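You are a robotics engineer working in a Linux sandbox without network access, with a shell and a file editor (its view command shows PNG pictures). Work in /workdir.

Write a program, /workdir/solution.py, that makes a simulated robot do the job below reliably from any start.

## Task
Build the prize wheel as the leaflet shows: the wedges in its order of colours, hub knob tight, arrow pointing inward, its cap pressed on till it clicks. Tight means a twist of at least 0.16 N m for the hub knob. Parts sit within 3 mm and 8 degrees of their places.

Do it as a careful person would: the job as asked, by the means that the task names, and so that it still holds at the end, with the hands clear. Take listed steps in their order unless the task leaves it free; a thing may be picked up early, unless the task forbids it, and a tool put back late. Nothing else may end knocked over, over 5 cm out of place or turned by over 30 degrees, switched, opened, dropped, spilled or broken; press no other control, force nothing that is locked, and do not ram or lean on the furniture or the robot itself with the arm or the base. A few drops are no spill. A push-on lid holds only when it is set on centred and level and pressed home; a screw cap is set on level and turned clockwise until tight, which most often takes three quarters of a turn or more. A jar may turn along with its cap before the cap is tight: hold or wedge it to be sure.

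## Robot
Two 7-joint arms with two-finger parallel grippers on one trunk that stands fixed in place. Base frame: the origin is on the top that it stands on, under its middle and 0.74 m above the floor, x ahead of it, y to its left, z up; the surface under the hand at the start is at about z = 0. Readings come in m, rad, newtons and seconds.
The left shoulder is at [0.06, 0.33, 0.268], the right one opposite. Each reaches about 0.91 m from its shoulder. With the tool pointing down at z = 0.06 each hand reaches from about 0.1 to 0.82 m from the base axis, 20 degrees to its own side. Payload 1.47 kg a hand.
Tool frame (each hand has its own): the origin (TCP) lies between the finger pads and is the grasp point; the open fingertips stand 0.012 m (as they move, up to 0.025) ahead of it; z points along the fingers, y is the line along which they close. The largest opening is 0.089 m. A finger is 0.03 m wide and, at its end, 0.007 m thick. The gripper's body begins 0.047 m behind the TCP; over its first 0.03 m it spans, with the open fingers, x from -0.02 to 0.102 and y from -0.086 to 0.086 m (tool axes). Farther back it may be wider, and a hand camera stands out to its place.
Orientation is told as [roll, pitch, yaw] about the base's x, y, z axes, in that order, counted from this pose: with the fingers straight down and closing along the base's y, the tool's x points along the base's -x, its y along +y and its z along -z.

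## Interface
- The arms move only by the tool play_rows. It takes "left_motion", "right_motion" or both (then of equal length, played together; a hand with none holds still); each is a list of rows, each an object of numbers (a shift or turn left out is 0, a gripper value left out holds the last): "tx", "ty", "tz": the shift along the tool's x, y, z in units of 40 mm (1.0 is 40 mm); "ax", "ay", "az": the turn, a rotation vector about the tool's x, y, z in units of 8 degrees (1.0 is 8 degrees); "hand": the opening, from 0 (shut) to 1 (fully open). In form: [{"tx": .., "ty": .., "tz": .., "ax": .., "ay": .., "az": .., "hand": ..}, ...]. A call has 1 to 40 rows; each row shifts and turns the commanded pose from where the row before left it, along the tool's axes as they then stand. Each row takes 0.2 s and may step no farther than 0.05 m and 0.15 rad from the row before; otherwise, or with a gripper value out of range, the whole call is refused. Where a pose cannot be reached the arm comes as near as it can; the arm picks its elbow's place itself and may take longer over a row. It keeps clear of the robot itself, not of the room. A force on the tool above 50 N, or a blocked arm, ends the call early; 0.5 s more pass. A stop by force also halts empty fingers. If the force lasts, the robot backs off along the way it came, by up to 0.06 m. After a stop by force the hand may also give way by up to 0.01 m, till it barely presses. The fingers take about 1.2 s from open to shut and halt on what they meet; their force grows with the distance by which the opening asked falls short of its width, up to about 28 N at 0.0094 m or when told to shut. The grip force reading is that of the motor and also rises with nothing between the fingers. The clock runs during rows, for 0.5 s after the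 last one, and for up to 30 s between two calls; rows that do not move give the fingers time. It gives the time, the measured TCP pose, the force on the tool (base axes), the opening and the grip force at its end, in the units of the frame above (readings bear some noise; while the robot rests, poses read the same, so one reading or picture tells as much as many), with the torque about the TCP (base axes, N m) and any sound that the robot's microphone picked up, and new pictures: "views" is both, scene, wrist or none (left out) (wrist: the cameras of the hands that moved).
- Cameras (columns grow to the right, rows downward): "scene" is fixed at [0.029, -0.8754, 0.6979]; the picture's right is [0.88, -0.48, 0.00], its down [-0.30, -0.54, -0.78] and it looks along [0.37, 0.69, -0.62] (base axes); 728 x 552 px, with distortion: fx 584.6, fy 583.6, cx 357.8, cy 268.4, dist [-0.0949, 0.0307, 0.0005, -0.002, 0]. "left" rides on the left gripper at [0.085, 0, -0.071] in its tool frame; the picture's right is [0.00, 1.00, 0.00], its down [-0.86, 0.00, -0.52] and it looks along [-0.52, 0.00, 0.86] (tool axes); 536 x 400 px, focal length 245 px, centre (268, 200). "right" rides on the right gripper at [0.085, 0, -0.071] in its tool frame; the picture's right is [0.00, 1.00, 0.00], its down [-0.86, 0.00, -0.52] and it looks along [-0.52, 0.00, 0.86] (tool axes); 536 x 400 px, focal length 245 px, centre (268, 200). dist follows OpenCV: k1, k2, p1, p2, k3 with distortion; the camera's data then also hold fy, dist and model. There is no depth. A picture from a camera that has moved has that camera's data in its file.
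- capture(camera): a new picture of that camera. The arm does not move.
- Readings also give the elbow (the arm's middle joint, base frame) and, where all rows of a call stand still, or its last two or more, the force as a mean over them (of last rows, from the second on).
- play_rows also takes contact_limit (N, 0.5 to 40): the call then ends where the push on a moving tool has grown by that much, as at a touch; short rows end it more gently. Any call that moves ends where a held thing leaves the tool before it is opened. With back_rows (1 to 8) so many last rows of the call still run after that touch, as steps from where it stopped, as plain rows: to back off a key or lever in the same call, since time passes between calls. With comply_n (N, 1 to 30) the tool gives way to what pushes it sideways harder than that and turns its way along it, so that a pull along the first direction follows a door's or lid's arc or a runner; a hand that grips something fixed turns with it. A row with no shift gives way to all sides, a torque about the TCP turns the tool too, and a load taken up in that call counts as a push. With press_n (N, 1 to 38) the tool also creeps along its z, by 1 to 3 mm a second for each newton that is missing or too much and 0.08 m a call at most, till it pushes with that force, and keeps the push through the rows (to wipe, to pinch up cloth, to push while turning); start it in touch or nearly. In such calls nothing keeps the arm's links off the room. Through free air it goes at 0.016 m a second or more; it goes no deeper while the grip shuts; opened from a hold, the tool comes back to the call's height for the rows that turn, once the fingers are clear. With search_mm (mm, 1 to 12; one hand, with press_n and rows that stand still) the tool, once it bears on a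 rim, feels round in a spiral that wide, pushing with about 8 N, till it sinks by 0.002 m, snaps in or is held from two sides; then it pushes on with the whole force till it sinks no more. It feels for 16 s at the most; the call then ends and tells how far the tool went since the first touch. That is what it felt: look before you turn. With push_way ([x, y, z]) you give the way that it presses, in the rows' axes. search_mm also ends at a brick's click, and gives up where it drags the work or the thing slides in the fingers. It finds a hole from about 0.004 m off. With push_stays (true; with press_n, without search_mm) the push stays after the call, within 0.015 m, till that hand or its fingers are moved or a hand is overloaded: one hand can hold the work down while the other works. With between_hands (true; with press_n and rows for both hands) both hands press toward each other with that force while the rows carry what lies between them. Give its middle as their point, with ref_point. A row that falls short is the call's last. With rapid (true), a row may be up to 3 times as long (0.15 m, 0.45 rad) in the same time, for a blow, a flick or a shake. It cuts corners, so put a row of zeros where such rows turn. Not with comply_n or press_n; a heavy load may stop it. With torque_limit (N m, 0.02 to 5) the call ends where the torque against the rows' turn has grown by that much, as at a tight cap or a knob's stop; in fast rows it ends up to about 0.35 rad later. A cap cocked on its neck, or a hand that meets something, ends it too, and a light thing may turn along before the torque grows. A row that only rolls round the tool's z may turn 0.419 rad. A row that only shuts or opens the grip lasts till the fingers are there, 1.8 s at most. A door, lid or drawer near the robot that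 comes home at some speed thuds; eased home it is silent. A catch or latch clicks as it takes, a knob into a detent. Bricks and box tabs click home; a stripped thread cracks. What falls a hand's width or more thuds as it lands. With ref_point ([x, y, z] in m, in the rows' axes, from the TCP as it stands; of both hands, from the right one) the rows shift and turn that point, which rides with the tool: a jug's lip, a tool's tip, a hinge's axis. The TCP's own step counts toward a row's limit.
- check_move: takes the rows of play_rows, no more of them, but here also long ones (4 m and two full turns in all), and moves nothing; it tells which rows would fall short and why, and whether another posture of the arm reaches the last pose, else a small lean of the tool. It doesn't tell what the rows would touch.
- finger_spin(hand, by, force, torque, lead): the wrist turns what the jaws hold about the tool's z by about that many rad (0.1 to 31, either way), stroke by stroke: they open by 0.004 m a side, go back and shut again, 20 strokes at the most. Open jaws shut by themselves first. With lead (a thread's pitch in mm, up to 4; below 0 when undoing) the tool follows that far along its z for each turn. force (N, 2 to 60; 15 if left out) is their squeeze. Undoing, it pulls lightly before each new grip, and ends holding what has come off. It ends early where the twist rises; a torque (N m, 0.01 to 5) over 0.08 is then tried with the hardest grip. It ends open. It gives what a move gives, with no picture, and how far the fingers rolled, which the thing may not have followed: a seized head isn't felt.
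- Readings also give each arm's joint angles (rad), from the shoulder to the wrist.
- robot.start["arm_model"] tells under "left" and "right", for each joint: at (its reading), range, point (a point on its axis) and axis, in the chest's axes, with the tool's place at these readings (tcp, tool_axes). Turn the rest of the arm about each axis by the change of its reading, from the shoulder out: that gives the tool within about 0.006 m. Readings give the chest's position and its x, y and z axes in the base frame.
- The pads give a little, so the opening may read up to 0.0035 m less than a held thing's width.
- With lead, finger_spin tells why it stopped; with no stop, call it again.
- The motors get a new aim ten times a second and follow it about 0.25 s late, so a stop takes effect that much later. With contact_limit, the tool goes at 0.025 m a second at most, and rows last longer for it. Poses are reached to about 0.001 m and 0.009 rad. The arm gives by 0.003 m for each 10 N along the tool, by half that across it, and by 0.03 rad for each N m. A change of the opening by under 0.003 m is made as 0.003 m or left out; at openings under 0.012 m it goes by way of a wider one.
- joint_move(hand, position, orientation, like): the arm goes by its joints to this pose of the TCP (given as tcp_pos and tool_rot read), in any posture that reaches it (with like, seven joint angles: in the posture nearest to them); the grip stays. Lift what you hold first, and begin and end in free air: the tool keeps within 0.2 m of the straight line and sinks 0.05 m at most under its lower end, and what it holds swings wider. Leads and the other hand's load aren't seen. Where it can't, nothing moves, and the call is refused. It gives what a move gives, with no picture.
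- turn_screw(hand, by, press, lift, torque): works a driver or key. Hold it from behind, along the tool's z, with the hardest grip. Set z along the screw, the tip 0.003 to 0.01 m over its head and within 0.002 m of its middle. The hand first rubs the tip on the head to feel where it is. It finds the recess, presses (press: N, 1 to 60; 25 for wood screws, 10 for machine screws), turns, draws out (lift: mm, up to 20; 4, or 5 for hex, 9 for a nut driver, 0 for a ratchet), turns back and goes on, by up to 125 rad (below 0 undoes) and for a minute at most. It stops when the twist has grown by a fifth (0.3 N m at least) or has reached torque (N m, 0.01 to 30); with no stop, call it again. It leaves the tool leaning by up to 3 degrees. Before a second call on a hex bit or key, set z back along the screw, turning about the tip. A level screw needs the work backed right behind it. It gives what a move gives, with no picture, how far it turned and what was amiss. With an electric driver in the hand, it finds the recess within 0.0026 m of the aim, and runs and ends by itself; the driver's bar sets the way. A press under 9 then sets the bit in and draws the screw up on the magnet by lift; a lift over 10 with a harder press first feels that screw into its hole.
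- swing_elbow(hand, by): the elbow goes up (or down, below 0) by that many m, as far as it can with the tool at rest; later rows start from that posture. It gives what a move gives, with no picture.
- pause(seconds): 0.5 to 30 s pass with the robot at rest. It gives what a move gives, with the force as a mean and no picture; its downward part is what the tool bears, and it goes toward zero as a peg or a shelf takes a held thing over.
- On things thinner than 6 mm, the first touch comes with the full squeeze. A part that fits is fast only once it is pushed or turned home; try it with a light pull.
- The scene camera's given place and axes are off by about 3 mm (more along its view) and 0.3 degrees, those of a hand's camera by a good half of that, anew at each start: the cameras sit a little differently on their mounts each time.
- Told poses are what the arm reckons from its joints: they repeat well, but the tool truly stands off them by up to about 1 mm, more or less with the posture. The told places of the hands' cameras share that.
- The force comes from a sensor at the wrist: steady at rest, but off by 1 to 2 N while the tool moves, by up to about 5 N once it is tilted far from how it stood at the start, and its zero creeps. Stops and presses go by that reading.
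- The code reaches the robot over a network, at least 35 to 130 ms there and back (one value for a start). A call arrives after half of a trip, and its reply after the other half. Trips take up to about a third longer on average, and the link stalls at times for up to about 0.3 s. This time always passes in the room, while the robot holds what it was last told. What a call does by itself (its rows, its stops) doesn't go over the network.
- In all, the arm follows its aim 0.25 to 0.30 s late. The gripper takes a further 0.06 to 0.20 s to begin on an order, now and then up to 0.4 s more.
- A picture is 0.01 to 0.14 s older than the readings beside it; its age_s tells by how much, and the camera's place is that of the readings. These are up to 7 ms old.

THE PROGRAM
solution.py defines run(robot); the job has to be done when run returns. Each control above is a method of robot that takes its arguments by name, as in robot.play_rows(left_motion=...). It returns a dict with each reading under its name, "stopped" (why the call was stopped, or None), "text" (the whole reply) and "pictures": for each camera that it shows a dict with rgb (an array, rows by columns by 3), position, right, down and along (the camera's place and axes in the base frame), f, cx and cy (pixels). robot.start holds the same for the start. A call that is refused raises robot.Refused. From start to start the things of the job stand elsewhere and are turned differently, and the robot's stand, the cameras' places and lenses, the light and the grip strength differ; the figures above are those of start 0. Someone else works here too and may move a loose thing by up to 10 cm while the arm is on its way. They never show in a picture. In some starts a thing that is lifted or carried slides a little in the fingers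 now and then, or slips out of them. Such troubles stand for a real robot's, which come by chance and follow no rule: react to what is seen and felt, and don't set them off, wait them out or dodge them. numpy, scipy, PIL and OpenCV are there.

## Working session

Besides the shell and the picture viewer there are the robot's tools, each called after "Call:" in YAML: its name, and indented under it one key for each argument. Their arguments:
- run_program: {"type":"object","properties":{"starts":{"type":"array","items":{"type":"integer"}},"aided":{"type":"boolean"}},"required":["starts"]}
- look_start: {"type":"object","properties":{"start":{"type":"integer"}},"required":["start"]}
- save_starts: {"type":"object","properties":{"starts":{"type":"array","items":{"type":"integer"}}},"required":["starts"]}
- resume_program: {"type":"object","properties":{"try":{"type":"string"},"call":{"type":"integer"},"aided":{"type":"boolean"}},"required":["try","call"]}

Start 0 reads:
t: 0.0
left_tcp_pos: [0.4244, 0.1849, 0.2938]
left_tool_rot: [0.0, 0.0, 0.0]
left_force: [0.0, 0.0, 0.0]
left_torque: [0.0, 0.0, 0.0]
left_gripper_width: 0.0887
left_grasp_force: 0.1
left_joint angles: [0.681, -0.305, -0.264, 2.152, -0.082, 1.286, -2.69]
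left_elbow: [0.038, 0.3651, 0.563]
right_tcp_pos: [0.3677, -0.1352, 0.3216]
right_tool_rot: [0.0, 0.0, -0.002]
right_force: [0.0, 0.0, 0.0]
right_torque: [0.0, 0.0, 0.0]
right_gripper_width: 0.0887
right_grasp_force: 0.0
right_joint angles: [1.087, -0.435, -0.421, 2.152, -0.176, 1.393, -2.407]
right_elbow: [0.0419, -0.4111, 0.554]
chest position: [0.0001, 0.0002, 0.2681]
chest axes: [[1.0, -0.0004, 0.0], [0.0004, 1.0, 0.0], [0.0, 0.0, 1.0]]
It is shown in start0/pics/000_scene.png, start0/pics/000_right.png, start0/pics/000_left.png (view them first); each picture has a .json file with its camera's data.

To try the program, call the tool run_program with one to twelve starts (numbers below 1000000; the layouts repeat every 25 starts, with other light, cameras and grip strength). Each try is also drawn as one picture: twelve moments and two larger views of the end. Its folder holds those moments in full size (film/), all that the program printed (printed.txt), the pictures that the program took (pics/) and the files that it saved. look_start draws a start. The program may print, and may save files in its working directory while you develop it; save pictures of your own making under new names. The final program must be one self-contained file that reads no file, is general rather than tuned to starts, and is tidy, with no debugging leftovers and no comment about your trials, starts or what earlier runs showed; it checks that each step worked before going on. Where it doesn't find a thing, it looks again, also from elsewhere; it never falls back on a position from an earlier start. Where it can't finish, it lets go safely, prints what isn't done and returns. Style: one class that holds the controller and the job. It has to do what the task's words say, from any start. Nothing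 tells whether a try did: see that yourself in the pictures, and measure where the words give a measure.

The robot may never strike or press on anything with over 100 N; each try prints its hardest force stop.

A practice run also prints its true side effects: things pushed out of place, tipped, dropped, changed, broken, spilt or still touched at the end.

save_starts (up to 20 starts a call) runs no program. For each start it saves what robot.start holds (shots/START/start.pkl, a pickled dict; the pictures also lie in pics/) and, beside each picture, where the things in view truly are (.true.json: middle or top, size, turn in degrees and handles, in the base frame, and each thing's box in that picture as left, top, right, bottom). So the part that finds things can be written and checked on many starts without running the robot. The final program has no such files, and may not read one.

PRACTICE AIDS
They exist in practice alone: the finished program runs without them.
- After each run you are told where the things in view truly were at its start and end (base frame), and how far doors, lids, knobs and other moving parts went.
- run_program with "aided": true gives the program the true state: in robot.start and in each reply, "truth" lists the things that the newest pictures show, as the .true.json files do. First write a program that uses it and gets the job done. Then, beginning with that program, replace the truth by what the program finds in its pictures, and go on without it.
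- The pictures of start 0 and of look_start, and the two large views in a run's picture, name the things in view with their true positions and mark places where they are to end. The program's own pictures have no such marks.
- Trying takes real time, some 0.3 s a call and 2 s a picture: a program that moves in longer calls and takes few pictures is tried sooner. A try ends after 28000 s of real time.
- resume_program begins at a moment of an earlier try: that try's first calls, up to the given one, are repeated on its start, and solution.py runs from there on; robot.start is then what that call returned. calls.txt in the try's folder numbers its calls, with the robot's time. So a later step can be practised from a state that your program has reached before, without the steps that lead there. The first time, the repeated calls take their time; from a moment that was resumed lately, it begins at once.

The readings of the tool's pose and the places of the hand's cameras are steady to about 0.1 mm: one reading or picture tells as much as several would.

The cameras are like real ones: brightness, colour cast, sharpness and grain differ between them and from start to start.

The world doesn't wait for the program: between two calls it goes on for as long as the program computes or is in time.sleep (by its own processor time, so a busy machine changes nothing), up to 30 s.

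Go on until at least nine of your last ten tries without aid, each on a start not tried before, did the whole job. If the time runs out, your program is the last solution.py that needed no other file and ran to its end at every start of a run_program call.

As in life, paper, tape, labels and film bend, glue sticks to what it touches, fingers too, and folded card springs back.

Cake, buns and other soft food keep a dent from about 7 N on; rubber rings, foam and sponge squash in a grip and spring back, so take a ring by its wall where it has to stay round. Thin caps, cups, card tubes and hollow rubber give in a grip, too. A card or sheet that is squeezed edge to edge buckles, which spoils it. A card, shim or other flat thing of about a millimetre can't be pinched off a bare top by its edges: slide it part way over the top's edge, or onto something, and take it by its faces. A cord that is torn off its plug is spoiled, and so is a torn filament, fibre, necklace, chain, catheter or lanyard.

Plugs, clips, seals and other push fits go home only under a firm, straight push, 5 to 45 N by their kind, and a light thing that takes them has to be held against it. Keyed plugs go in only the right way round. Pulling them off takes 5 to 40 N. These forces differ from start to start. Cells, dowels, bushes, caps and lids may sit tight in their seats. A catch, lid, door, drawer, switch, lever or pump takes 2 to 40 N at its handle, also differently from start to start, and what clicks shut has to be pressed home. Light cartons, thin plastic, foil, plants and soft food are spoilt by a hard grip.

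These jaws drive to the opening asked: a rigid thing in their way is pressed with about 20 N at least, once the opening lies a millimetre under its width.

```bash
cd /workdir && ls -laR . | head -50 && cat start0/pics/*.json; nproc; free -g; python3 -c "import cv2, scipy, numpy; print(cv2.__version__, scipy.__version__, numpy.__version__)"
```

```text
.:
total 16
drwxr-xr-x  4 agent agent 4096 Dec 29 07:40 .
drwxr-xr-x 22 root  root  4096 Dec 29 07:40 ..
drwxr-xr-x  2 agent agent 4096 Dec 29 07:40 pics
drwxr-xr-x  3 agent agent 4096 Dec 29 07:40 start0

./pics:
total 8
drwxr-xr-x 2 agent agent 4096 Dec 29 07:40 .
drwxr-xr-x 4 agent agent 4096 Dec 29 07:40 ..

./start0:
total 12
drwxr-xr-x 3 agent agent 4096 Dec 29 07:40 .
drwxr-xr-x 4 agent agent 4096 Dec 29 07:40 ..
drwxr-xr-x 2 agent agent 4096 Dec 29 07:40 pics

./start0/pics:
total 1260
drwxr-xr-x 2 agent agent   4096 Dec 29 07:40 .
drwxr-xr-x 3 agent agent   4096 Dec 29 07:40 ..
-rw-r--r-- 1 agent agent    192 Jan  1  1970 000_left.json
-rw-r--r-- 1 agent agent 346013 Jan  1  1970 000_left.png
-rw-r--r-- 1 agent agent    196 Jan  1  1970 000_right.json
-rw-r--r-- 1 agent agent 304253 Jan  1  1970 000_right.png
-rw-r--r-- 1 agent agent    275 Jan  1  1970 000_scene.json
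-rw-r--r-- 1 agent agent 610590 Jan  1  1970 000_scene.png
{"position": [0.339, 0.1847, 0.3648], "right": [0.0006, 1.0, 0.0008], "down": [0.856, -0.0009, 0.5169], "along": [0.5169, 0.0004, -0.856], "f": 245.3, "cx": 268.0, "cy": 200.0, "age_s": 0.022}{"position": [0.2836, -0.1354, 0.3925], "right": [0.0013, 1.0, 0.0003], "down": [0.8565, -0.0013, 0.5161], "along": [0.5161, -0.0004, -0.8565], "f": 245.3, "cx": 268.0, "cy": 200.0, "age_s": 0.04}{"position": [0.029, -0.8754, 0.6979], "right": [0.8787, -0.4774, 0.0], "down": [-0.2958, -0.5444, -0.7849], "along": [0.3747, 0.6897, -0.6196], "f": 584.6, "cx": 357.8, "cy": 268.4, "fy": 583.6, "dist": [-0.0949, 0.0307, 0.0005, -0.002, 0], "model": "radial", "age_s": 0.05}2
               total        used        free      shared  buff/cache   available
Mem:               3           0           3           0           0           3
Swap:              0           0           0
4.12.0 1.16.1 2.3.5
```

View /workdir/start0/pics/000_scene.png

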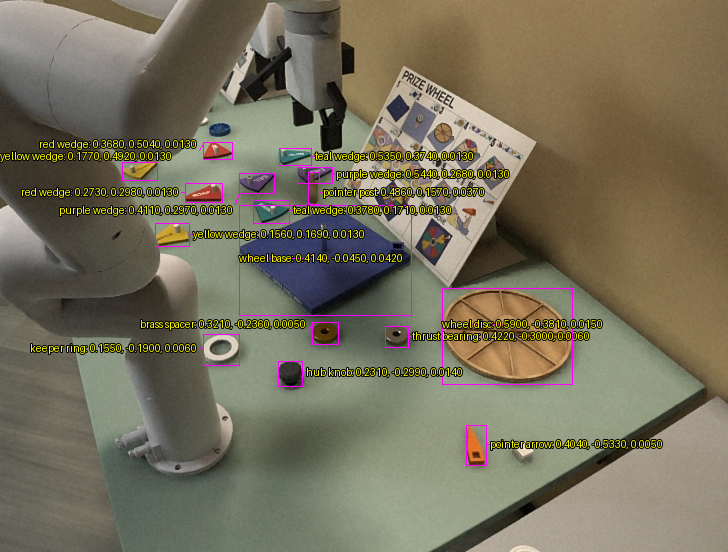

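View /workdir/start0/pics/000_right.png

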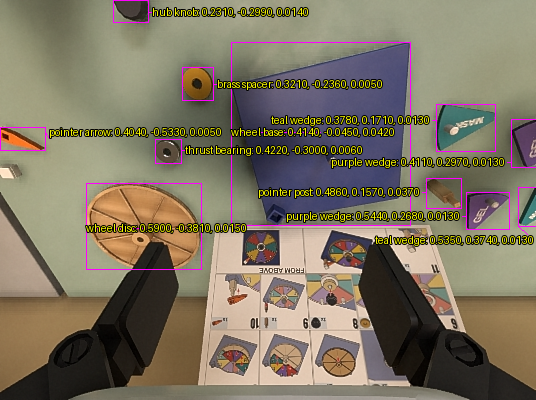

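View /workdir/start0/pics/000_left.png

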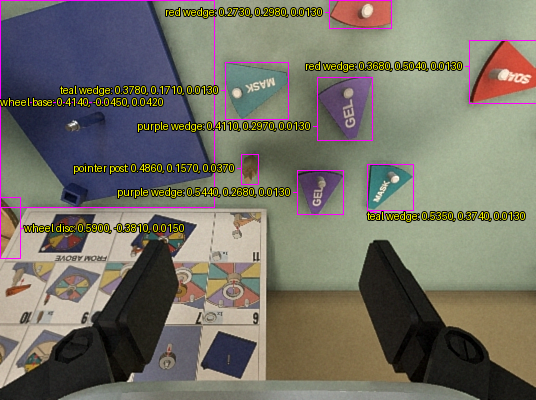

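Call:
save_starts:
  starts: [0,1,2,3,4,5,6,7,8,9,10,11]

```text
shots/0: start.pkl, pics/000_scene.true.json, pics/000_right.true.json, pics/000_left.true.json
shots/1: start.pkl, pics/000_scene.true.json, pics/000_right.true.json, pics/000_left.true.json
shots/2: start.pkl, pics/000_scene.true.json, pics/000_right.true.json, pics/000_left.true.json
shots/3: start.pkl, pics/000_scene.true.json, pics/000_right.true.json, pics/000_left.true.json
shots/4: start.pkl, pics/000_scene.true.json, pics/000_right.true.json, pics/000_left.true.json
shots/5: start.pkl, pics/000_scene.true.json, pics/000_right.true.json, pics/000_left.true.json
shots/6: start.pkl, pics/000_scene.true.json, pics/000_right.true.json, pics/000_left.true.json
shots/7: start.pkl, pics/000_scene.true.json, pics/000_right.true.json, pics/000_left.true.json
shots/8: start.pkl, pics/000_scene.true.json, pics/000_right.true.json, pics/000_left.true.json
shots/9: start.pkl, pics/000_scene.true.json, pics/000_right.true.json, pics/000_left.true.json
shots/10: start.pkl, pics/000_scene.true.json, pics/000_right.true.json, pics/000_left.true.json
shots/11: start.pkl, pics/000_scene.true.json, pics/000_right.true.json, pics/000_left.true.json
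```

```bash
cd /workdir && ls -R shots/0 && cat shots/0/pics/000_scene.true.json && python3 -c "
import pickle,pprint
s=pickle.load(open('shots/0/start.pkl','rb'))
for k,v in s.items():
    if k=='pictures':
        for c,p in v.items(): print(c,{a:(b if a!='rgb' else b.shape) for a,b in p.items()})
    else: print(k); pprint.pprint(v)
"
```

```text
shots/0:
pics
start.pkl

shots/0/pics:
000_left.json
000_left.png
000_left.true.json
000_right.json
000_right.png
000_right.true.json
000_scene.json
000_scene.png
000_scene.true.json
{"time_s": 0.0, "things": [{"name": "wheel base", "centre": [0.414, -0.045, 0.042], "size": [0.24, 0.24, 0.083], "yaw": -78.0, "tilt": 0, "foot_top_z": [0.0, 0.083], "box": [239, 205, 411, 315]}, {"name": "thrust bearing", "centre": [0.422, -0.3, 0.006], "size": [0.038, 0.038, 0.012], "yaw": 61.0, "tilt": 0, "foot_top_z": [0.0, 0.012], "box": [385, 326, 408, 347]}, {"name": "wheel disc", "centre": [0.59, -0.381, 0.015], "size": [0.216, 0.216, 0.03], "yaw": 79.0, "tilt": 0, "foot_top_z": [0.0, 0.03], "box": [442, 288, 572, 384]}, {"name": "teal wedge", "centre": [0.378, 0.171, 0.013], "size": [0.081, 0.073, 0.026], "yaw": -76.0, "tilt": 0, "foot_top_z": [0.0, 0.026], "box": [253, 200, 289, 223]}, {"name": "yellow wedge", "centre": [0.177, 0.492, 0.013], "size": [0.081, 0.073, 0.026], "yaw": -154.0, "tilt": 0, "foot_top_z": [0.0, 0.026], "box": [122, 162, 157, 180]}, {"name": "purple wedge", "centre": [0.544, 0.268, 0.013], "size": [0.081, 0.073, 0.026], "yaw": 179.0, "tilt": 0, "foot_top_z": [0.0, 0.026], "box": [297, 167, 332, 183]}, {"name": "red wedge", "centre": [0.273, 0.298, 0.013], "size": [0.081, 0.073, 0.026], "yaw": -6.0, "tilt": 0, "foot_top_z": [0.0, 0.026], "box": [185, 183, 222, 202]}, {"name": "teal wedge", "centre": [0.535, 0.374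, 0.013], "size": [0.081, 0.073, 0.026], "yaw": 165.0, "tilt": 0, "foot_top_z": [0.0, 0.026], "box": [279, 148, 311, 165]}, {"name": "yellow wedge", "centre": [0.156, 0.169, 0.013], "size": [0.081, 0.073, 0.026], "yaw": 11.0, "tilt": 0, "foot_top_z": [0.0, 0.026], "box": [155, 223, 189, 246]}, {"name": "purple wedge", "centre": [0.411, 0.297, 0.013], "size": [0.081, 0.073, 0.026], "yaw": -162.0, "tilt": 0, "foot_top_z": [0.0, 0.026], "box": [239, 173, 274, 193]}, {"name": "red wedge", "centre": [0.368, 0.504, 0.013], "size": [0.081, 0.073, 0.026], "yaw": -98.0, "tilt": 0, "foot_top_z": [0.0, 0.026], "box": [203, 142, 232, 159]}, {"name": "keeper ring", "centre": [0.155, -0.19, 0.006], "size": [0.058, 0.058, 0.011], "yaw": 153.0, "tilt": 0, "foot_top_z": [0.0, 0.011], "box": [203, 334, 239, 365]}, {"name": "brass spacer", "centre": [0.321, -0.236, 0.005], "size": [0.042, 0.042, 0.01], "yaw": 4.0, "tilt": 0, "foot_top_z": [0.0, 0.01], "box": [312, 322, 338, 344]}, {"name": "pointer post", "centre": [0.486, 0.157, 0.037], "size": [0.016, 0.016, 0.073], "yaw": -58.0, "tilt": 0, "foot_top_z": [0.0, 0.073], "box": [308, 172, 319, 204]}, {"name": "pointer arrow", "centre": [0.404, -0.533, 0.005], "size": [0.06, 0.02, 0.01], "yaw": -116.0, "tilt": 0, "foot_top_z": [0.0, 0.01], "box": [466, 425, 486, 465]}, {"name": "hub knob", "centre": [0.231, -0.299, 0.014], "size": [0.036, 0.036, 0.027], "yaw": 12.0, "tilt": 0, "foot_top_z": [0.0, 0.027], "box": [278, 361, 302, 386]}]}stopped
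None
text
('t: 0.0\n'
 'left_tcp_pos: [0.4244, 0.1849, 0.2938]\n'
 'left_tool_rot: [0.0, 0.0, 0.0]\n'
 'left_force: [0.0, 0.0, 0.0]\n'
 'left_torque: [0.0, 0.0, 0.0]\n'
 'left_gripper_width: 0.0887\n'
 'left_grasp_force: 0.1\n'
 'left_joint angles: [0.681, -0.305, -0.264, 2.152, -0.082, 1.286, -2.69]\n'
 'left_elbow: [0.038, 0.3651, 0.563]\n'
 'right_tcp_pos: [0.3677, -0.1352, 0.3216]\n'
 'right_tool_rot: [0.0, 0.0, -0.002]\n'
 'right_force: [0.0, 0.0, 0.0]\n'
 'right_torque: [0.0, 0.0, 0.0]\n'
 'right_gripper_width: 0.0887\n'
 'right_grasp_force: 0.0\n'
 'right_joint angles: [1.087, -0.435, -0.421, 2.152, -0.176, 1.393, -2.407]\n'
 'right_elbow: [0.0419, -0.4111, 0.554]\n'
 'chest position: [0.0001, 0.0002, 0.2681]\n'
 'chest axes: [[1.0, -0.0004, 0.0], [0.0004, 1.0, 0.0], [0.0, 0.0, 1.0]]')
t
0.0
left_tcp_pos
[0.4244, 0.1849, 0.2938]
left_tool_rot
[0.0, 0.0, 0.0]
left_force
[0.0, 0.0, 0.0]
left_torque
[0.0, 0.0, 0.0]
left_gripper_width
0.0887
left_grasp_force
0.1
left_joint angles
[0.681, -0.305, -0.264, 2.152, -0.082, 1.286, -2.69]
left_elbow
[0.038, 0.3651, 0.563]
right_tcp_pos
[0.3677, -0.1352, 0.3216]
right_tool_rot
[0.0, 0.0, -0.002]
right_force
[0.0, 0.0, 0.0]
right_torque
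[0.0, 0.0, 0.0]
right_gripper_width
0.0887
right_grasp_force
0.0
right_joint angles
[1.087, -0.435, -0.421, 2.152, -0.176, 1.393, -2.407]
right_elbow
[0.0419, -0.4111, 0.554]
chest position
[0.0001, 0.0002, 0.2681]
chest axes
[[1.0, -0.0004, 0.0], [0.0004, 1.0, 0.0], [0.0, 0.0, 1.0]]
scene {'position': array([ 0.029 , -0.8754,  0.6979]), 'right': array([ 0.8787, -0.4774,  0.    ]), 'down': array([-0.2958, -0.5444, -0.7849]), 'along': array([ 0.3747,  0.6897, -0.6196]), 'f': 584.6, 'cx': 357.8, 'cy': 268.4, 'fy': 583.6, 'dist': array([-0.0949,  0.0307,  0.0005, -0.002 ,  0.    ]), 'model': 'radial', 'age_s': 0.05, 'rgb': (552, 728, 3)}
right {'position': array([ 0.2836, -0.1354,  0.3925]), 'right': array([1.3e-03, 1.0e+00, 3.0e-04]), 'down': array([ 0.8565, -0.0013,  0.5161]), 'along': array([ 5.161e-01, -4.000e-04, -8.565e-01]), 'f': 245.3, 'cx': 268.0, 'cy': 200.0, 'age_s': 0.04, 'rgb': (400, 536, 3)}
left {'position': array([0.339 , 0.1847, 0.3648]), 'right': array([6.e-04, 1.e+00, 8.e-04]), 'down': array([ 0.856 , -0.0009,  0.5169]), 'along': array([ 5.169e-01,  4.000e-04, -8.560e-01]), 'f': 245.3, 'cx': 268.0, 'cy': 200.0, 'age_s': 0.022, 'rgb': (400, 536, 3)}
arm_model
{'left': {'at': [0.67981,
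                 -0.30491,
                 -0.26285,
                 2.15112,
                 -0.08186,
                 1.28596,
                 -2.69008],
          'axis': [[0.0, 0.0, -1.0],
                   [0.6286, 0.7777, 0.0],
                   [0.2334, -0.1887, -0.9539],
                   [0.4143, 0.9068, -0.078],
                   [-0.8636, 0.4188, 0.2806],
                   [0.4364, 0.8997, 0.0005],
                   [-0.0006, -0.0002, 1.0]],
          'point': [[0.06, 0.33, 0.0],
                    [0.06, 0.33, 0.0],
                    [-0.0084, 0.3853, 0.2795],
                    [0.0378, 0.3655, 0.2947],
                    [0.3558, 0.2183, 0.2728],
                    [0.3558, 0.2183, 0.2728],
                    [0.4243, 0.1851, 0.1758]],
          'range': [[-3.05433, 3.05433],
                    [-2.02458, 2.05949],
                    [-3.05433, 3.05433],
                    [-0.05236, 3.15905],
                    [-3.05433, 3.05433],
                    [-1.65806, 3.10669],
                    [-3.05433, 3.05433]],
          'slides': [False, False, False, False, False, False, False],
          'tcp': [0.4244, 0.1852, 0.026],
          'tool_axes': [[-1.0, 0.0001, -0.0006],
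                        [0.0001, 1.0, 0.0002],
                        [0.0006, 0.0002, -1.0]]},
 'right': {'at': [1.08804,
                  -0.43476,
                  -0.4208,
                  2.15251,
                  -0.17558,
                  1.39312,
                  -2.40698],
           'axis': [[0.0, 0.0, 1.0],
                    [-0.8857, 0.4642, 0.0],
                    [-0.1955, -0.373, 0.907],
                    [-0.6364, 0.7519, 0.1721],
                    [0.7309, 0.6592, -0.1771],
                    [-0.6697, 0.7426, 0.0001],
                    [-0.0004, -0.0002, -1.0]],
           'point': [[0.06, -0.33, 0.0],
                     [0.06, -0.33, 0.0],
                     [0.0027, -0.4393, 0.2658],
                     [0.0419, -0.4108, 0.286],
                     [0.3113, -0.186, 0.3004],
                     [0.3113, -0.186, 0.3004],
                     [0.3677, -0.1351, 0.2034]],
           'range': [[-3.05433, 3.05433],
                     [-2.02458, 2.05949],
                     [-3.05433, 3.05433],
                     [-0.05236, 3.15905],
                     [-3.05433, 3.05433],
                     [-1.65806, 3.10669],
                     [-3.05433, 3.05433]],
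           'slides': [False, False, False, False, False, False, False],
           'tcp': [0.3677, -0.1352, 0.0536],
           'tool_axes': [[-1.0, 0.0008, 0.0004],
                         [0.0008, 1.0, -0.0002],
                         [-0.0004, -0.0002, -1.0]]}}
```

Call:
save_starts:
  starts: [12,13,14,15,16,17,18,19,20,21,22,23,24]

```text
shots/12: start.pkl, pics/000_scene.true.json, pics/000_right.true.json, pics/000_left.true.json
shots/13: start.pkl, pics/000_scene.true.json, pics/000_right.true.json, pics/000_left.true.json
shots/14: start.pkl, pics/000_scene.true.json, pics/000_right.true.json, pics/000_left.true.json
shots/15: start.pkl, pics/000_scene.true.json, pics/000_right.true.json, pics/000_left.true.json
shots/16: start.pkl, pics/000_scene.true.json, pics/000_right.true.json, pics/000_left.true.json
shots/17: start.pkl, pics/000_scene.true.json, pics/000_right.true.json, pics/000_left.true.json
shots/18: start.pkl, pics/000_scene.true.json, pics/000_right.true.json, pics/000_left.true.json
shots/19: start.pkl, pics/000_scene.true.json, pics/000_right.true.json, pics/000_left.true.json
shots/20: start.pkl, pics/000_scene.true.json, pics/000_right.true.json, pics/000_left.true.json
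shots/21: start.pkl, pics/000_scene.true.json, pics/000_right.true.json, pics/000_left.true.json
shots/22: start.pkl, pics/000_scene.true.json, pics/000_right.true.json, pics/000_left.true.json
shots/23: start.pkl, pics/000_scene.true.json, pics/000_right.true.json, pics/000_left.true.json
shots/24: start.pkl, pics/000_scene.true.json, pics/000_right.true.json, pics/000_left.true.json
```

```bash
cd /workdir && mkdir -p tmp && cat > mont.py <<'E'
import sys,cv2,numpy as np,pickle
def load(i): return pickle.load(open(f'shots/{i}/start.pkl','rb'))
for k,rng in enumerate([range(0,6),range(6,12),range(12,18),range(18,25)]):
    ims=[]
    for i in rng:
        im=load(i)['pictures']['scene']['rgb'][:,:,::-1].copy()
        cv2.putText(im,str(i),(10,40),0,1.2,(0,0,255),2)
        ims.append(im)
    while len(ims)%3: ims.append(ims[0]*0)
    cv2.imwrite(f'tmp/m{k}.png',np.vstack([np.hstack(ims[j:j+3]) for j in range(0,len(ims),3)]))
im=load(0)['pictures']['scene']['rgb'][:,:,::-1]
cv2.imwrite('tmp/leaf.png',cv2.resize(im[50:300,340:550],None,fx=5,fy=5,interpolation=cv2.INTER_CUBIC))
E
python3 mont.py
```

```text
(no output)
```

View /workdir/tmp/m0.png

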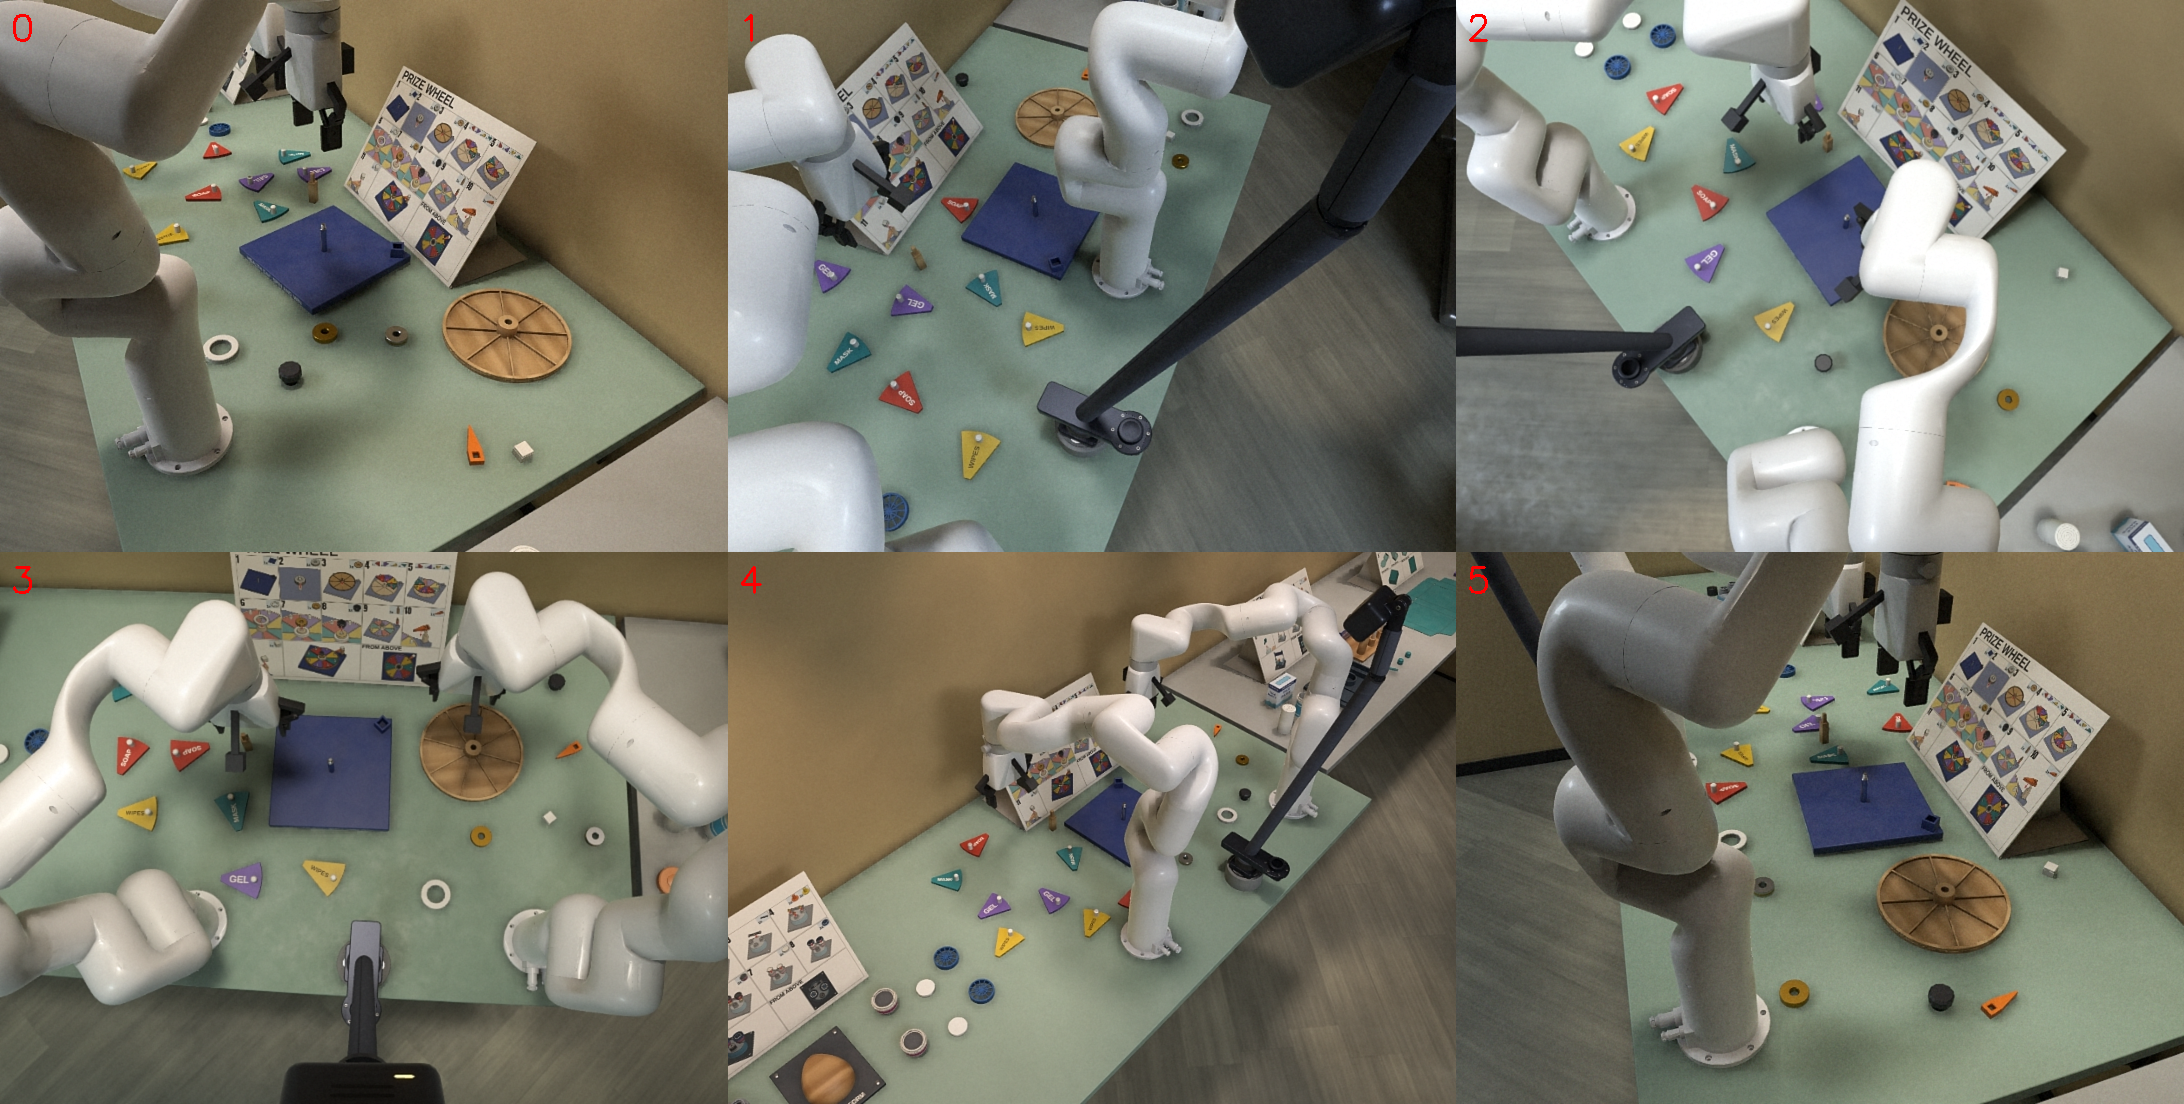

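View /workdir/tmp/leaf.png

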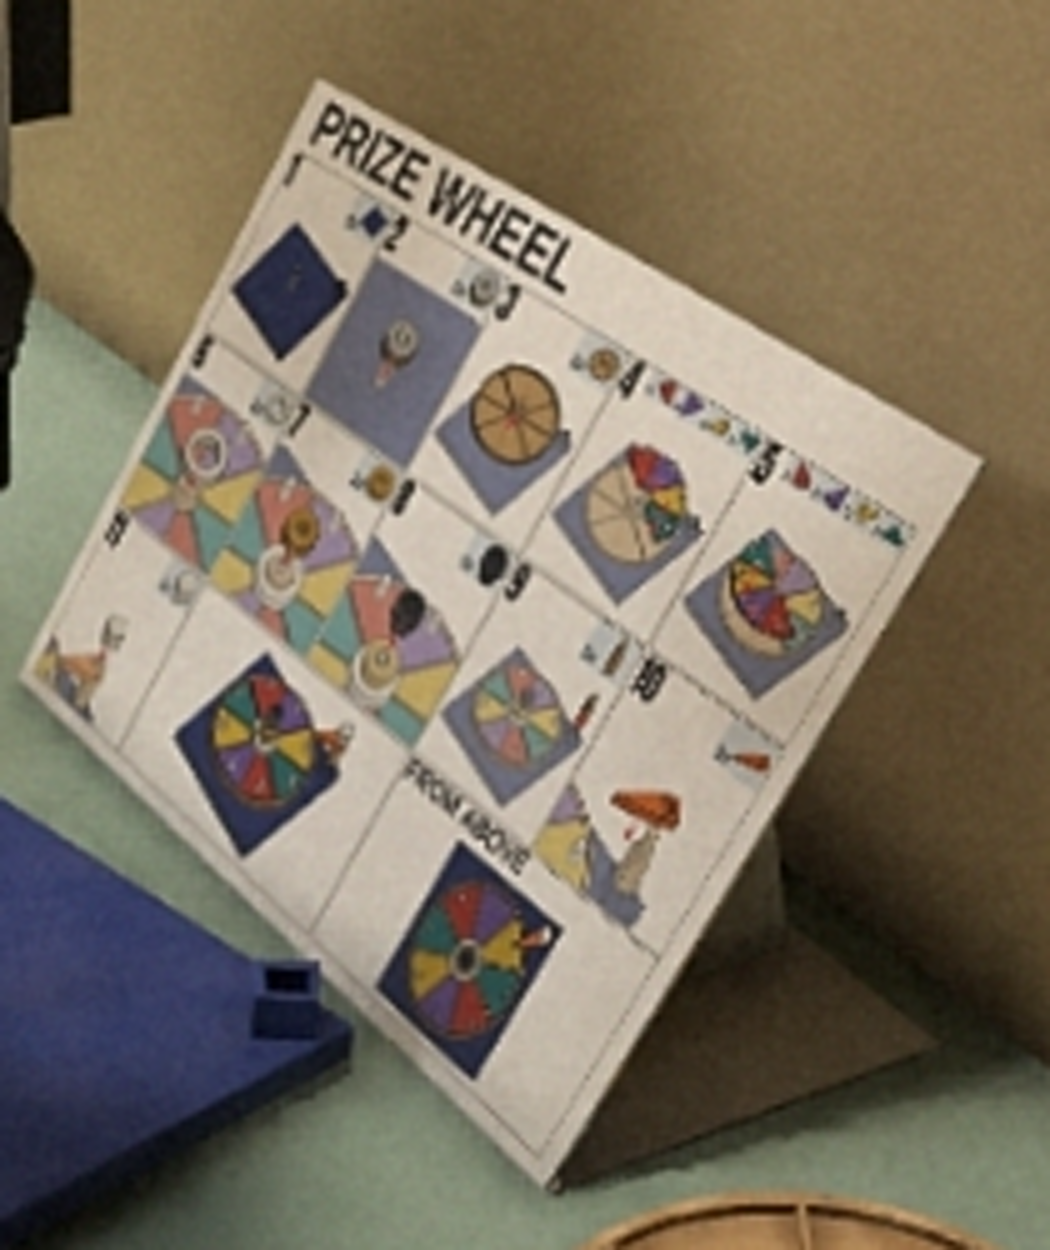

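View /workdir/tmp/m1.png

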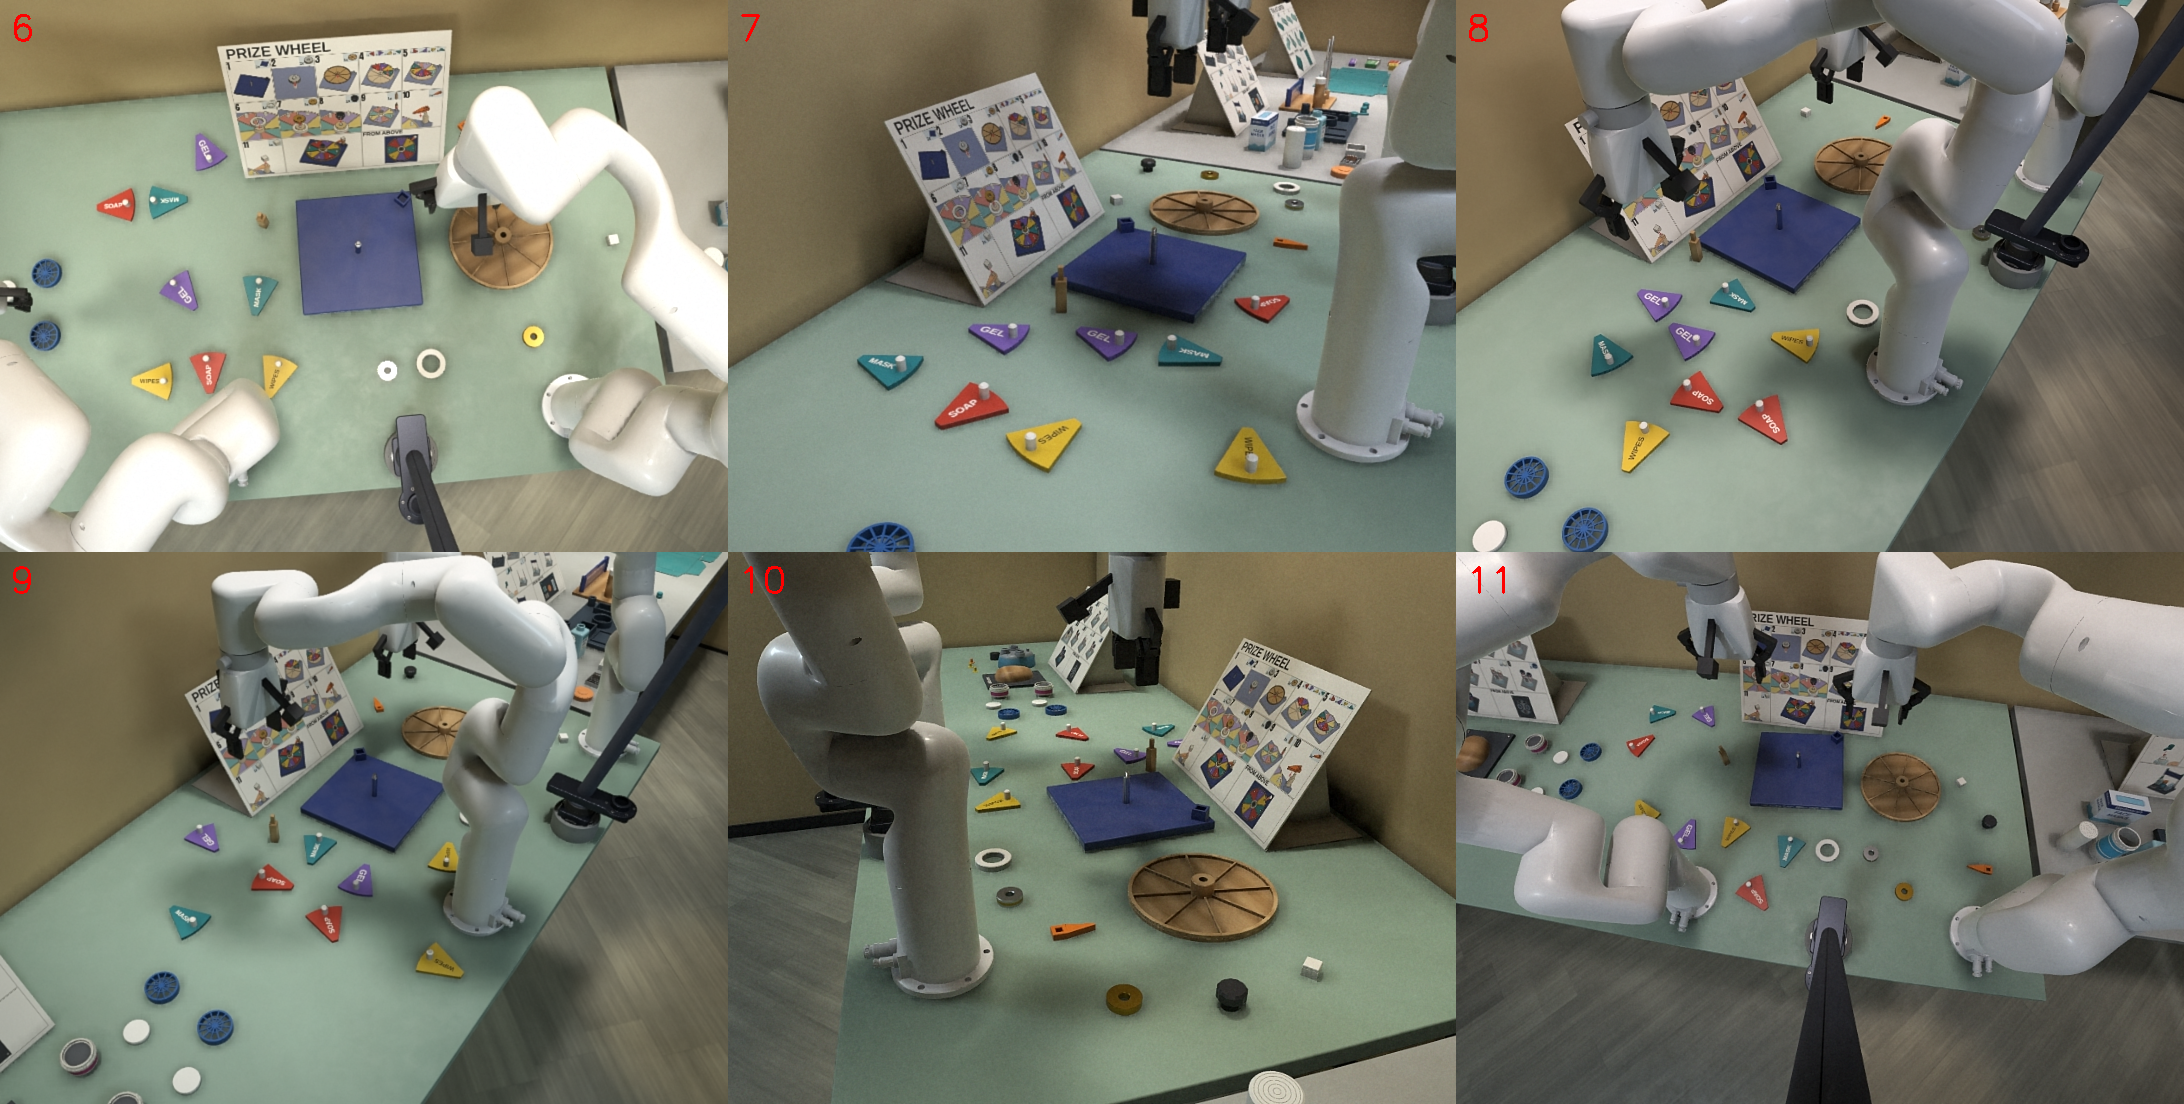

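```bash
cd /workdir && cat > lay.py <<'E'
import json,glob,pickle,numpy as np
def things(i):
    T={}
    for c in ['scene','left','right']:
        for t in json.load(open(f'shots/{i}/pics/000_{c}.true.json'))['things']:
            T[(t['name'],tuple(t['centre']))]=t
    return list(T.values())
if __name__=='__main__':
    import collections
    A=collections.defaultdict(list)
    for i in range(25):
        T=things(i)
        s=pickle.load(open(f'shots/{i}/start.pkl','rb'))
        print(i,len(T),s['left_tcp_pos'],s['right_tcp_pos'],s['pictures']['left']['f'],s['pictures']['right']['f'],[ (t['centre'][:2],t['yaw']) for t in T if t['name']=='wheel base'], s['arm_model']['left']['point'][0],s['text'].split('\n')[-2])
        for t in T: A[t['name']].append(t['centre']+t['size']+[t['yaw'],t['tilt']])
    for k,v in A.items():
        v=np.array(v);print(k,len(v),v.min(0),v.max(0))
E
python3 lay.py
```

```text
0 16 [0.4244, 0.1849, 0.2938] [0.3677, -0.1352, 0.3216] 245.3 245.3 [([0.414, -0.045], -78.0)] [0.06, 0.33, 0.0] chest position: [0.0001, 0.0002, 0.2681]
1 16 [0.3839, -0.0754, 0.3317] [0.0681, -0.7307, 0.3033] 245.3 245.3 [([0.284, -0.379], 89.0)] [0.06, 0.33, 0.0] chest position: [0.0001, 0.0001, 0.268]
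2 16 [0.38, 0.0948, 0.3573] [0.3397, -0.1947, 0.3493] 245.3 245.3 [([0.418, -0.027], -96.0)] [0.06, 0.33, 0.0] chest position: [0.0001, -0.0001, 0.2679]
3 16 [0.3409, 0.1918, 0.3369] [0.4407, -0.1401, 0.2801] 245.3 245.3 [([0.381, 0.086], -89.0)] [0.06, 0.33, 0.0] chest position: [0.0001, -0.0, 0.2681]
4 16 [0.4778, 0.3886, 0.2607] [0.4552, -0.0834, 0.2687] 245.3 245.3 [([0.363, 0.075], -87.0)] [0.06, 0.33, 0.0] chest position: [-0.0, 0.0, 0.268]
5 16 [0.4044, 0.2245, 0.2837] [0.376, -0.1102, 0.3606] 245.3 245.3 [([0.406, 0.075], -96.0)] [0.06, 0.33, 0.0] chest position: [-0.0, 0.0001, 0.2681]
6 16 [0.2965, 0.6524, 0.2873] [0.3821, -0.0883, 0.3675] 245.3 245.3 [([0.405, 0.066], -90.0)] [0.06, 0.33, 0.0] chest position: [0.0, -0.0002, 0.268]
7 16 [0.3716, 0.1235, 0.3242] [0.371, -0.1256, 0.3477] 245.3 245.3 [([0.406, 0.074], -93.0)] [0.06, 0.33, 0.0] chest position: [0.0, -0.0, 0.2679]
8 16 [0.4053, 0.4962, 0.299] [0.3898, 0.0354, 0.2886] 245.3 245.3 [([0.433, 0.178], -89.0)] [0.06, 0.33, 0.0] chest position: [0.0, 0.0, 0.2682]
9 16 [0.4463, 0.4821, 0.3379] [0.4622, 0.0184, 0.2577] 245.3 245.3 [([0.4, 0.188], -86.0)] [0.06, 0.33, 0.0] chest position: [-0.0, 0.0001, 0.2679]
10 16 [0.444, 0.1296, 0.2667] [0.3654, -0.1399, 0.3096] 245.3 245.3 [([0.411, 0.022], -86.0)] [0.06, 0.33, 0.0] chest position: [-0.0001, 0.0, 0.268]
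11 16 [0.3975, 0.2371, 0.3563] [0.3897, -0.0322, 0.2981] 245.3 245.3 [([0.436, 0.137], -85.0)] [0.06, 0.33, 0.0] chest axes: [[1.0, -0.0004, 0.0], [0.0004, 1.0, 0.0], [0.0, 0.0, 1.0]]
12 16 [0.5004, -0.0089, 0.2695] [0.4014, -0.5158, 0.3234] 245.3 245.3 [([0.403, -0.231], -87.0)] [0.06, 0.33, 0.0] chest position: [0.0, 0.0, 0.268]
13 16 [0.3841, -0.0764, 0.3568] [0.1856, -0.7103, 0.2953] 245.3 245.3 [([0.398, -0.216], -89.0)] [0.06, 0.33, 0.0] chest axes: [[1.0, 0.0, 0.0], [0.0, 1.0, 0.0], [0.0, 0.0, 1.0]]
14 16 [0.3171, -0.0449, 0.3683] [0.5495, -0.3299, 0.2162] 245.3 245.3 [([0.522, -0.228], -46.0)] [0.06, 0.33, 0.0] chest position: [0.0001, 0.0001, 0.2678]
15 16 [0.4433, 0.4858, 0.3603] [0.5217, -0.0354, 0.328] 245.3 245.3 [([0.397, 0.08], -91.0)] [0.06, 0.33, 0.0] chest position: [-0.0001, 0.0, 0.2681]
16 16 [0.4612, 0.3599, 0.2851] [0.3845, -0.0754, 0.3549] 245.3 245.3 [([0.436, 0.076], -89.0)] [0.06, 0.33, 0.0] chest position: [-0.0001, -0.0001, 0.2678]
17 16 [0.3869, 0.254, 0.3414] [0.4433, -0.131, 0.2822] 245.3 245.3 [([0.363, 0.085], -90.0)] [0.06, 0.33, 0.0] chest position: [0.0001, 0.0001, 0.2681]
18 16 [0.361, 0.5298, 0.3418] [0.3868, 0.0645, 0.3158] 245.3 245.3 [([0.415, 0.192], 90.0)] [0.06, 0.33, 0.0] chest position: [-0.0001, 0.0, 0.2678]
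19 15 [0.3809, 0.2625, 0.3344] [0.3713, -0.1271, 0.3492] 245.3 245.3 [([0.385, 0.033], -90.0)] [0.06, 0.33, 0.0] chest position: [0.0001, 0.0, 0.268]
20 16 [0.3872, 0.3803, 0.3329] [0.5193, -0.0552, 0.2659] 245.3 245.3 [([0.366, 0.089], -89.0)] [0.06, 0.33, 0.0] chest position: [0.0001, 0.0, 0.268]
21 16 [0.404, 0.5156, 0.353] [0.3862, 0.0633, 0.3107] 245.3 245.3 [([0.363, 0.161], 180.0)] [0.06, 0.33, 0.0] chest position: [0.0, -0.0, 0.268]
22 16 [0.3659, 0.1397, 0.3387] [0.3938, -0.2431, 0.276] 245.3 245.3 [([0.414, -0.027], -91.0)] [0.06, 0.33, 0.0] chest position: [-0.0001, 0.0, 0.2681]
23 16 [0.454, -0.0907, 0.2767] [0.3553, -0.4751, 0.3631] 245.3 245.3 [([0.442, -0.311], -89.0)] [0.06, 0.33, 0.0] chest position: [0.0, 0.0001, 0.2681]
24 16 [0.4156, 0.203, 0.2923] [0.4412, -0.1393, 0.2676] 245.3 245.3 [([0.425, 0.01], -89.0)] [0.06, 0.33, 0.0] chest position: [0.0001, -0.0001, 0.268]
wheel base 25 [ 2.84e-01 -3.79e-01  4.20e-02  2.40e-01  2.40e-01  8.30e-02 -9.60e+01
  0.00e+00] [5.22e-01 1.92e-01 4.20e-02 2.40e-01 2.40e-01 8.30e-02 1.80e+02 0.00e+00]
thrust bearing 23 [ 5.70e-02 -5.27e-01  6.00e-03  3.80e-02  3.80e-02  1.20e-02 -1.77e+02
  0.00e+00] [4.68e-01 1.20e-01 6.00e-03 3.80e-02 3.80e-02 1.20e-02 1.74e+02 0.00e+00]
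wheel disc 25 [ 3.81e-01 -6.92e-01  1.50e-02  2.16e-01  2.16e-01  3.00e-02 -8.90e+01
  0.00e+00] [ 7.44e-01 -7.20e-02  1.50e-02  2.16e-01  2.16e-01  3.00e-02  7.90e+01
  0.00e+00]
teal wedge 50 [ 1.13e-01 -1.78e-01  1.30e-02  8.10e-02  7.30e-02  2.60e-02 -1.77e+02
  0.00e+00] [6.57e-01 6.92e-01 1.30e-02 8.10e-02 7.30e-02 2.60e-02 1.76e+02 0.00e+00]
yellow wedge 48 [ 4.50e-02 -4.07e-01  1.30e-02  8.10e-02  7.30e-02  2.60e-02 -1.79e+02
  0.00e+00] [5.28e-01 6.79e-01 1.30e-02 8.10e-02 7.30e-02 2.60e-02 1.79e+02 0.00e+00]
purple wedge 50 [ 1.49e-01 -3.02e-01  1.30e-02  8.10e-02  7.30e-02  2.60e-02 -1.77e+02
  0.00e+00] [6.59e-01 5.79e-01 1.30e-02 8.10e-02 7.30e-02 2.60e-02 1.80e+02 0.00e+00]
red wedge 47 [ 7.70e-02 -3.40e-01  1.30e-02  8.10e-02  7.30e-02  2.60e-02 -1.72e+02
  0.00e+00] [6.21e-01 6.51e-01 1.30e-02 8.10e-02 7.30e-02 2.60e-02 1.79e+02 0.00e+00]
keeper ring 24 [ 6.60e-02 -8.31e-01  6.00e-03  5.80e-02  5.80e-02  1.10e-02 -1.64e+02
  0.00e+00] [4.92e-01 2.64e-01 6.00e-03 5.80e-02 5.80e-02 1.10e-02 1.75e+02 0.00e+00]
brass spacer 24 [ 4.70e-02 -6.75e-01  5.00e-03  4.20e-02  4.20e-02  1.00e-02 -1.77e+02
  0.00e+00] [ 8.75e-01 -1.07e-01  5.00e-03  4.20e-02  4.20e-02  1.00e-02  1.69e+02
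  0.00e+00]
pointer post 25 [ 3.82e-01 -1.72e-01  3.70e-02  1.60e-02  1.60e-02  7.30e-02 -1.16e+02
  0.00e+00] [ 0.551  0.412  0.037  0.016  0.016  0.073 -2.     0.   ]
pointer arrow 23 [ 1.27e-01 -8.90e-01  5.00e-03  6.00e-02  2.00e-02  1.00e-02 -1.65e+02
  0.00e+00] [ 6.62e-01 -1.34e-01  5.00e-03  6.00e-02  2.00e-02  1.00e-02  1.80e+02
  0.00e+00]
hub knob 24 [ 8.10e-02 -7.42e-01  1.40e-02  3.60e-02  3.60e-02  2.70e-02 -1.61e+02
  0.00e+00] [ 7.18e-01 -1.12e-01  1.40e-02  3.60e-02  3.60e-02  2.70e-02  1.29e+02
  0.00e+00]
pointer cap 8 [ 1.50e-01 -8.16e-01  8.00e-03  2.00e-02  2.00e-02  1.60e-02 -1.72e+02
  0.00e+00] [ 7.38e-01 -1.85e-01  8.00e-03  2.00e-02  2.00e-02  1.60e-02  1.73e+02
  0.00e+00]
leaflet 3 [  0.633  -0.255   0.133   0.42    0.193   0.265 -90.      0.   ] [  0.683   0.18    0.133   0.42    0.193   0.265 -90.      0.   ]
```

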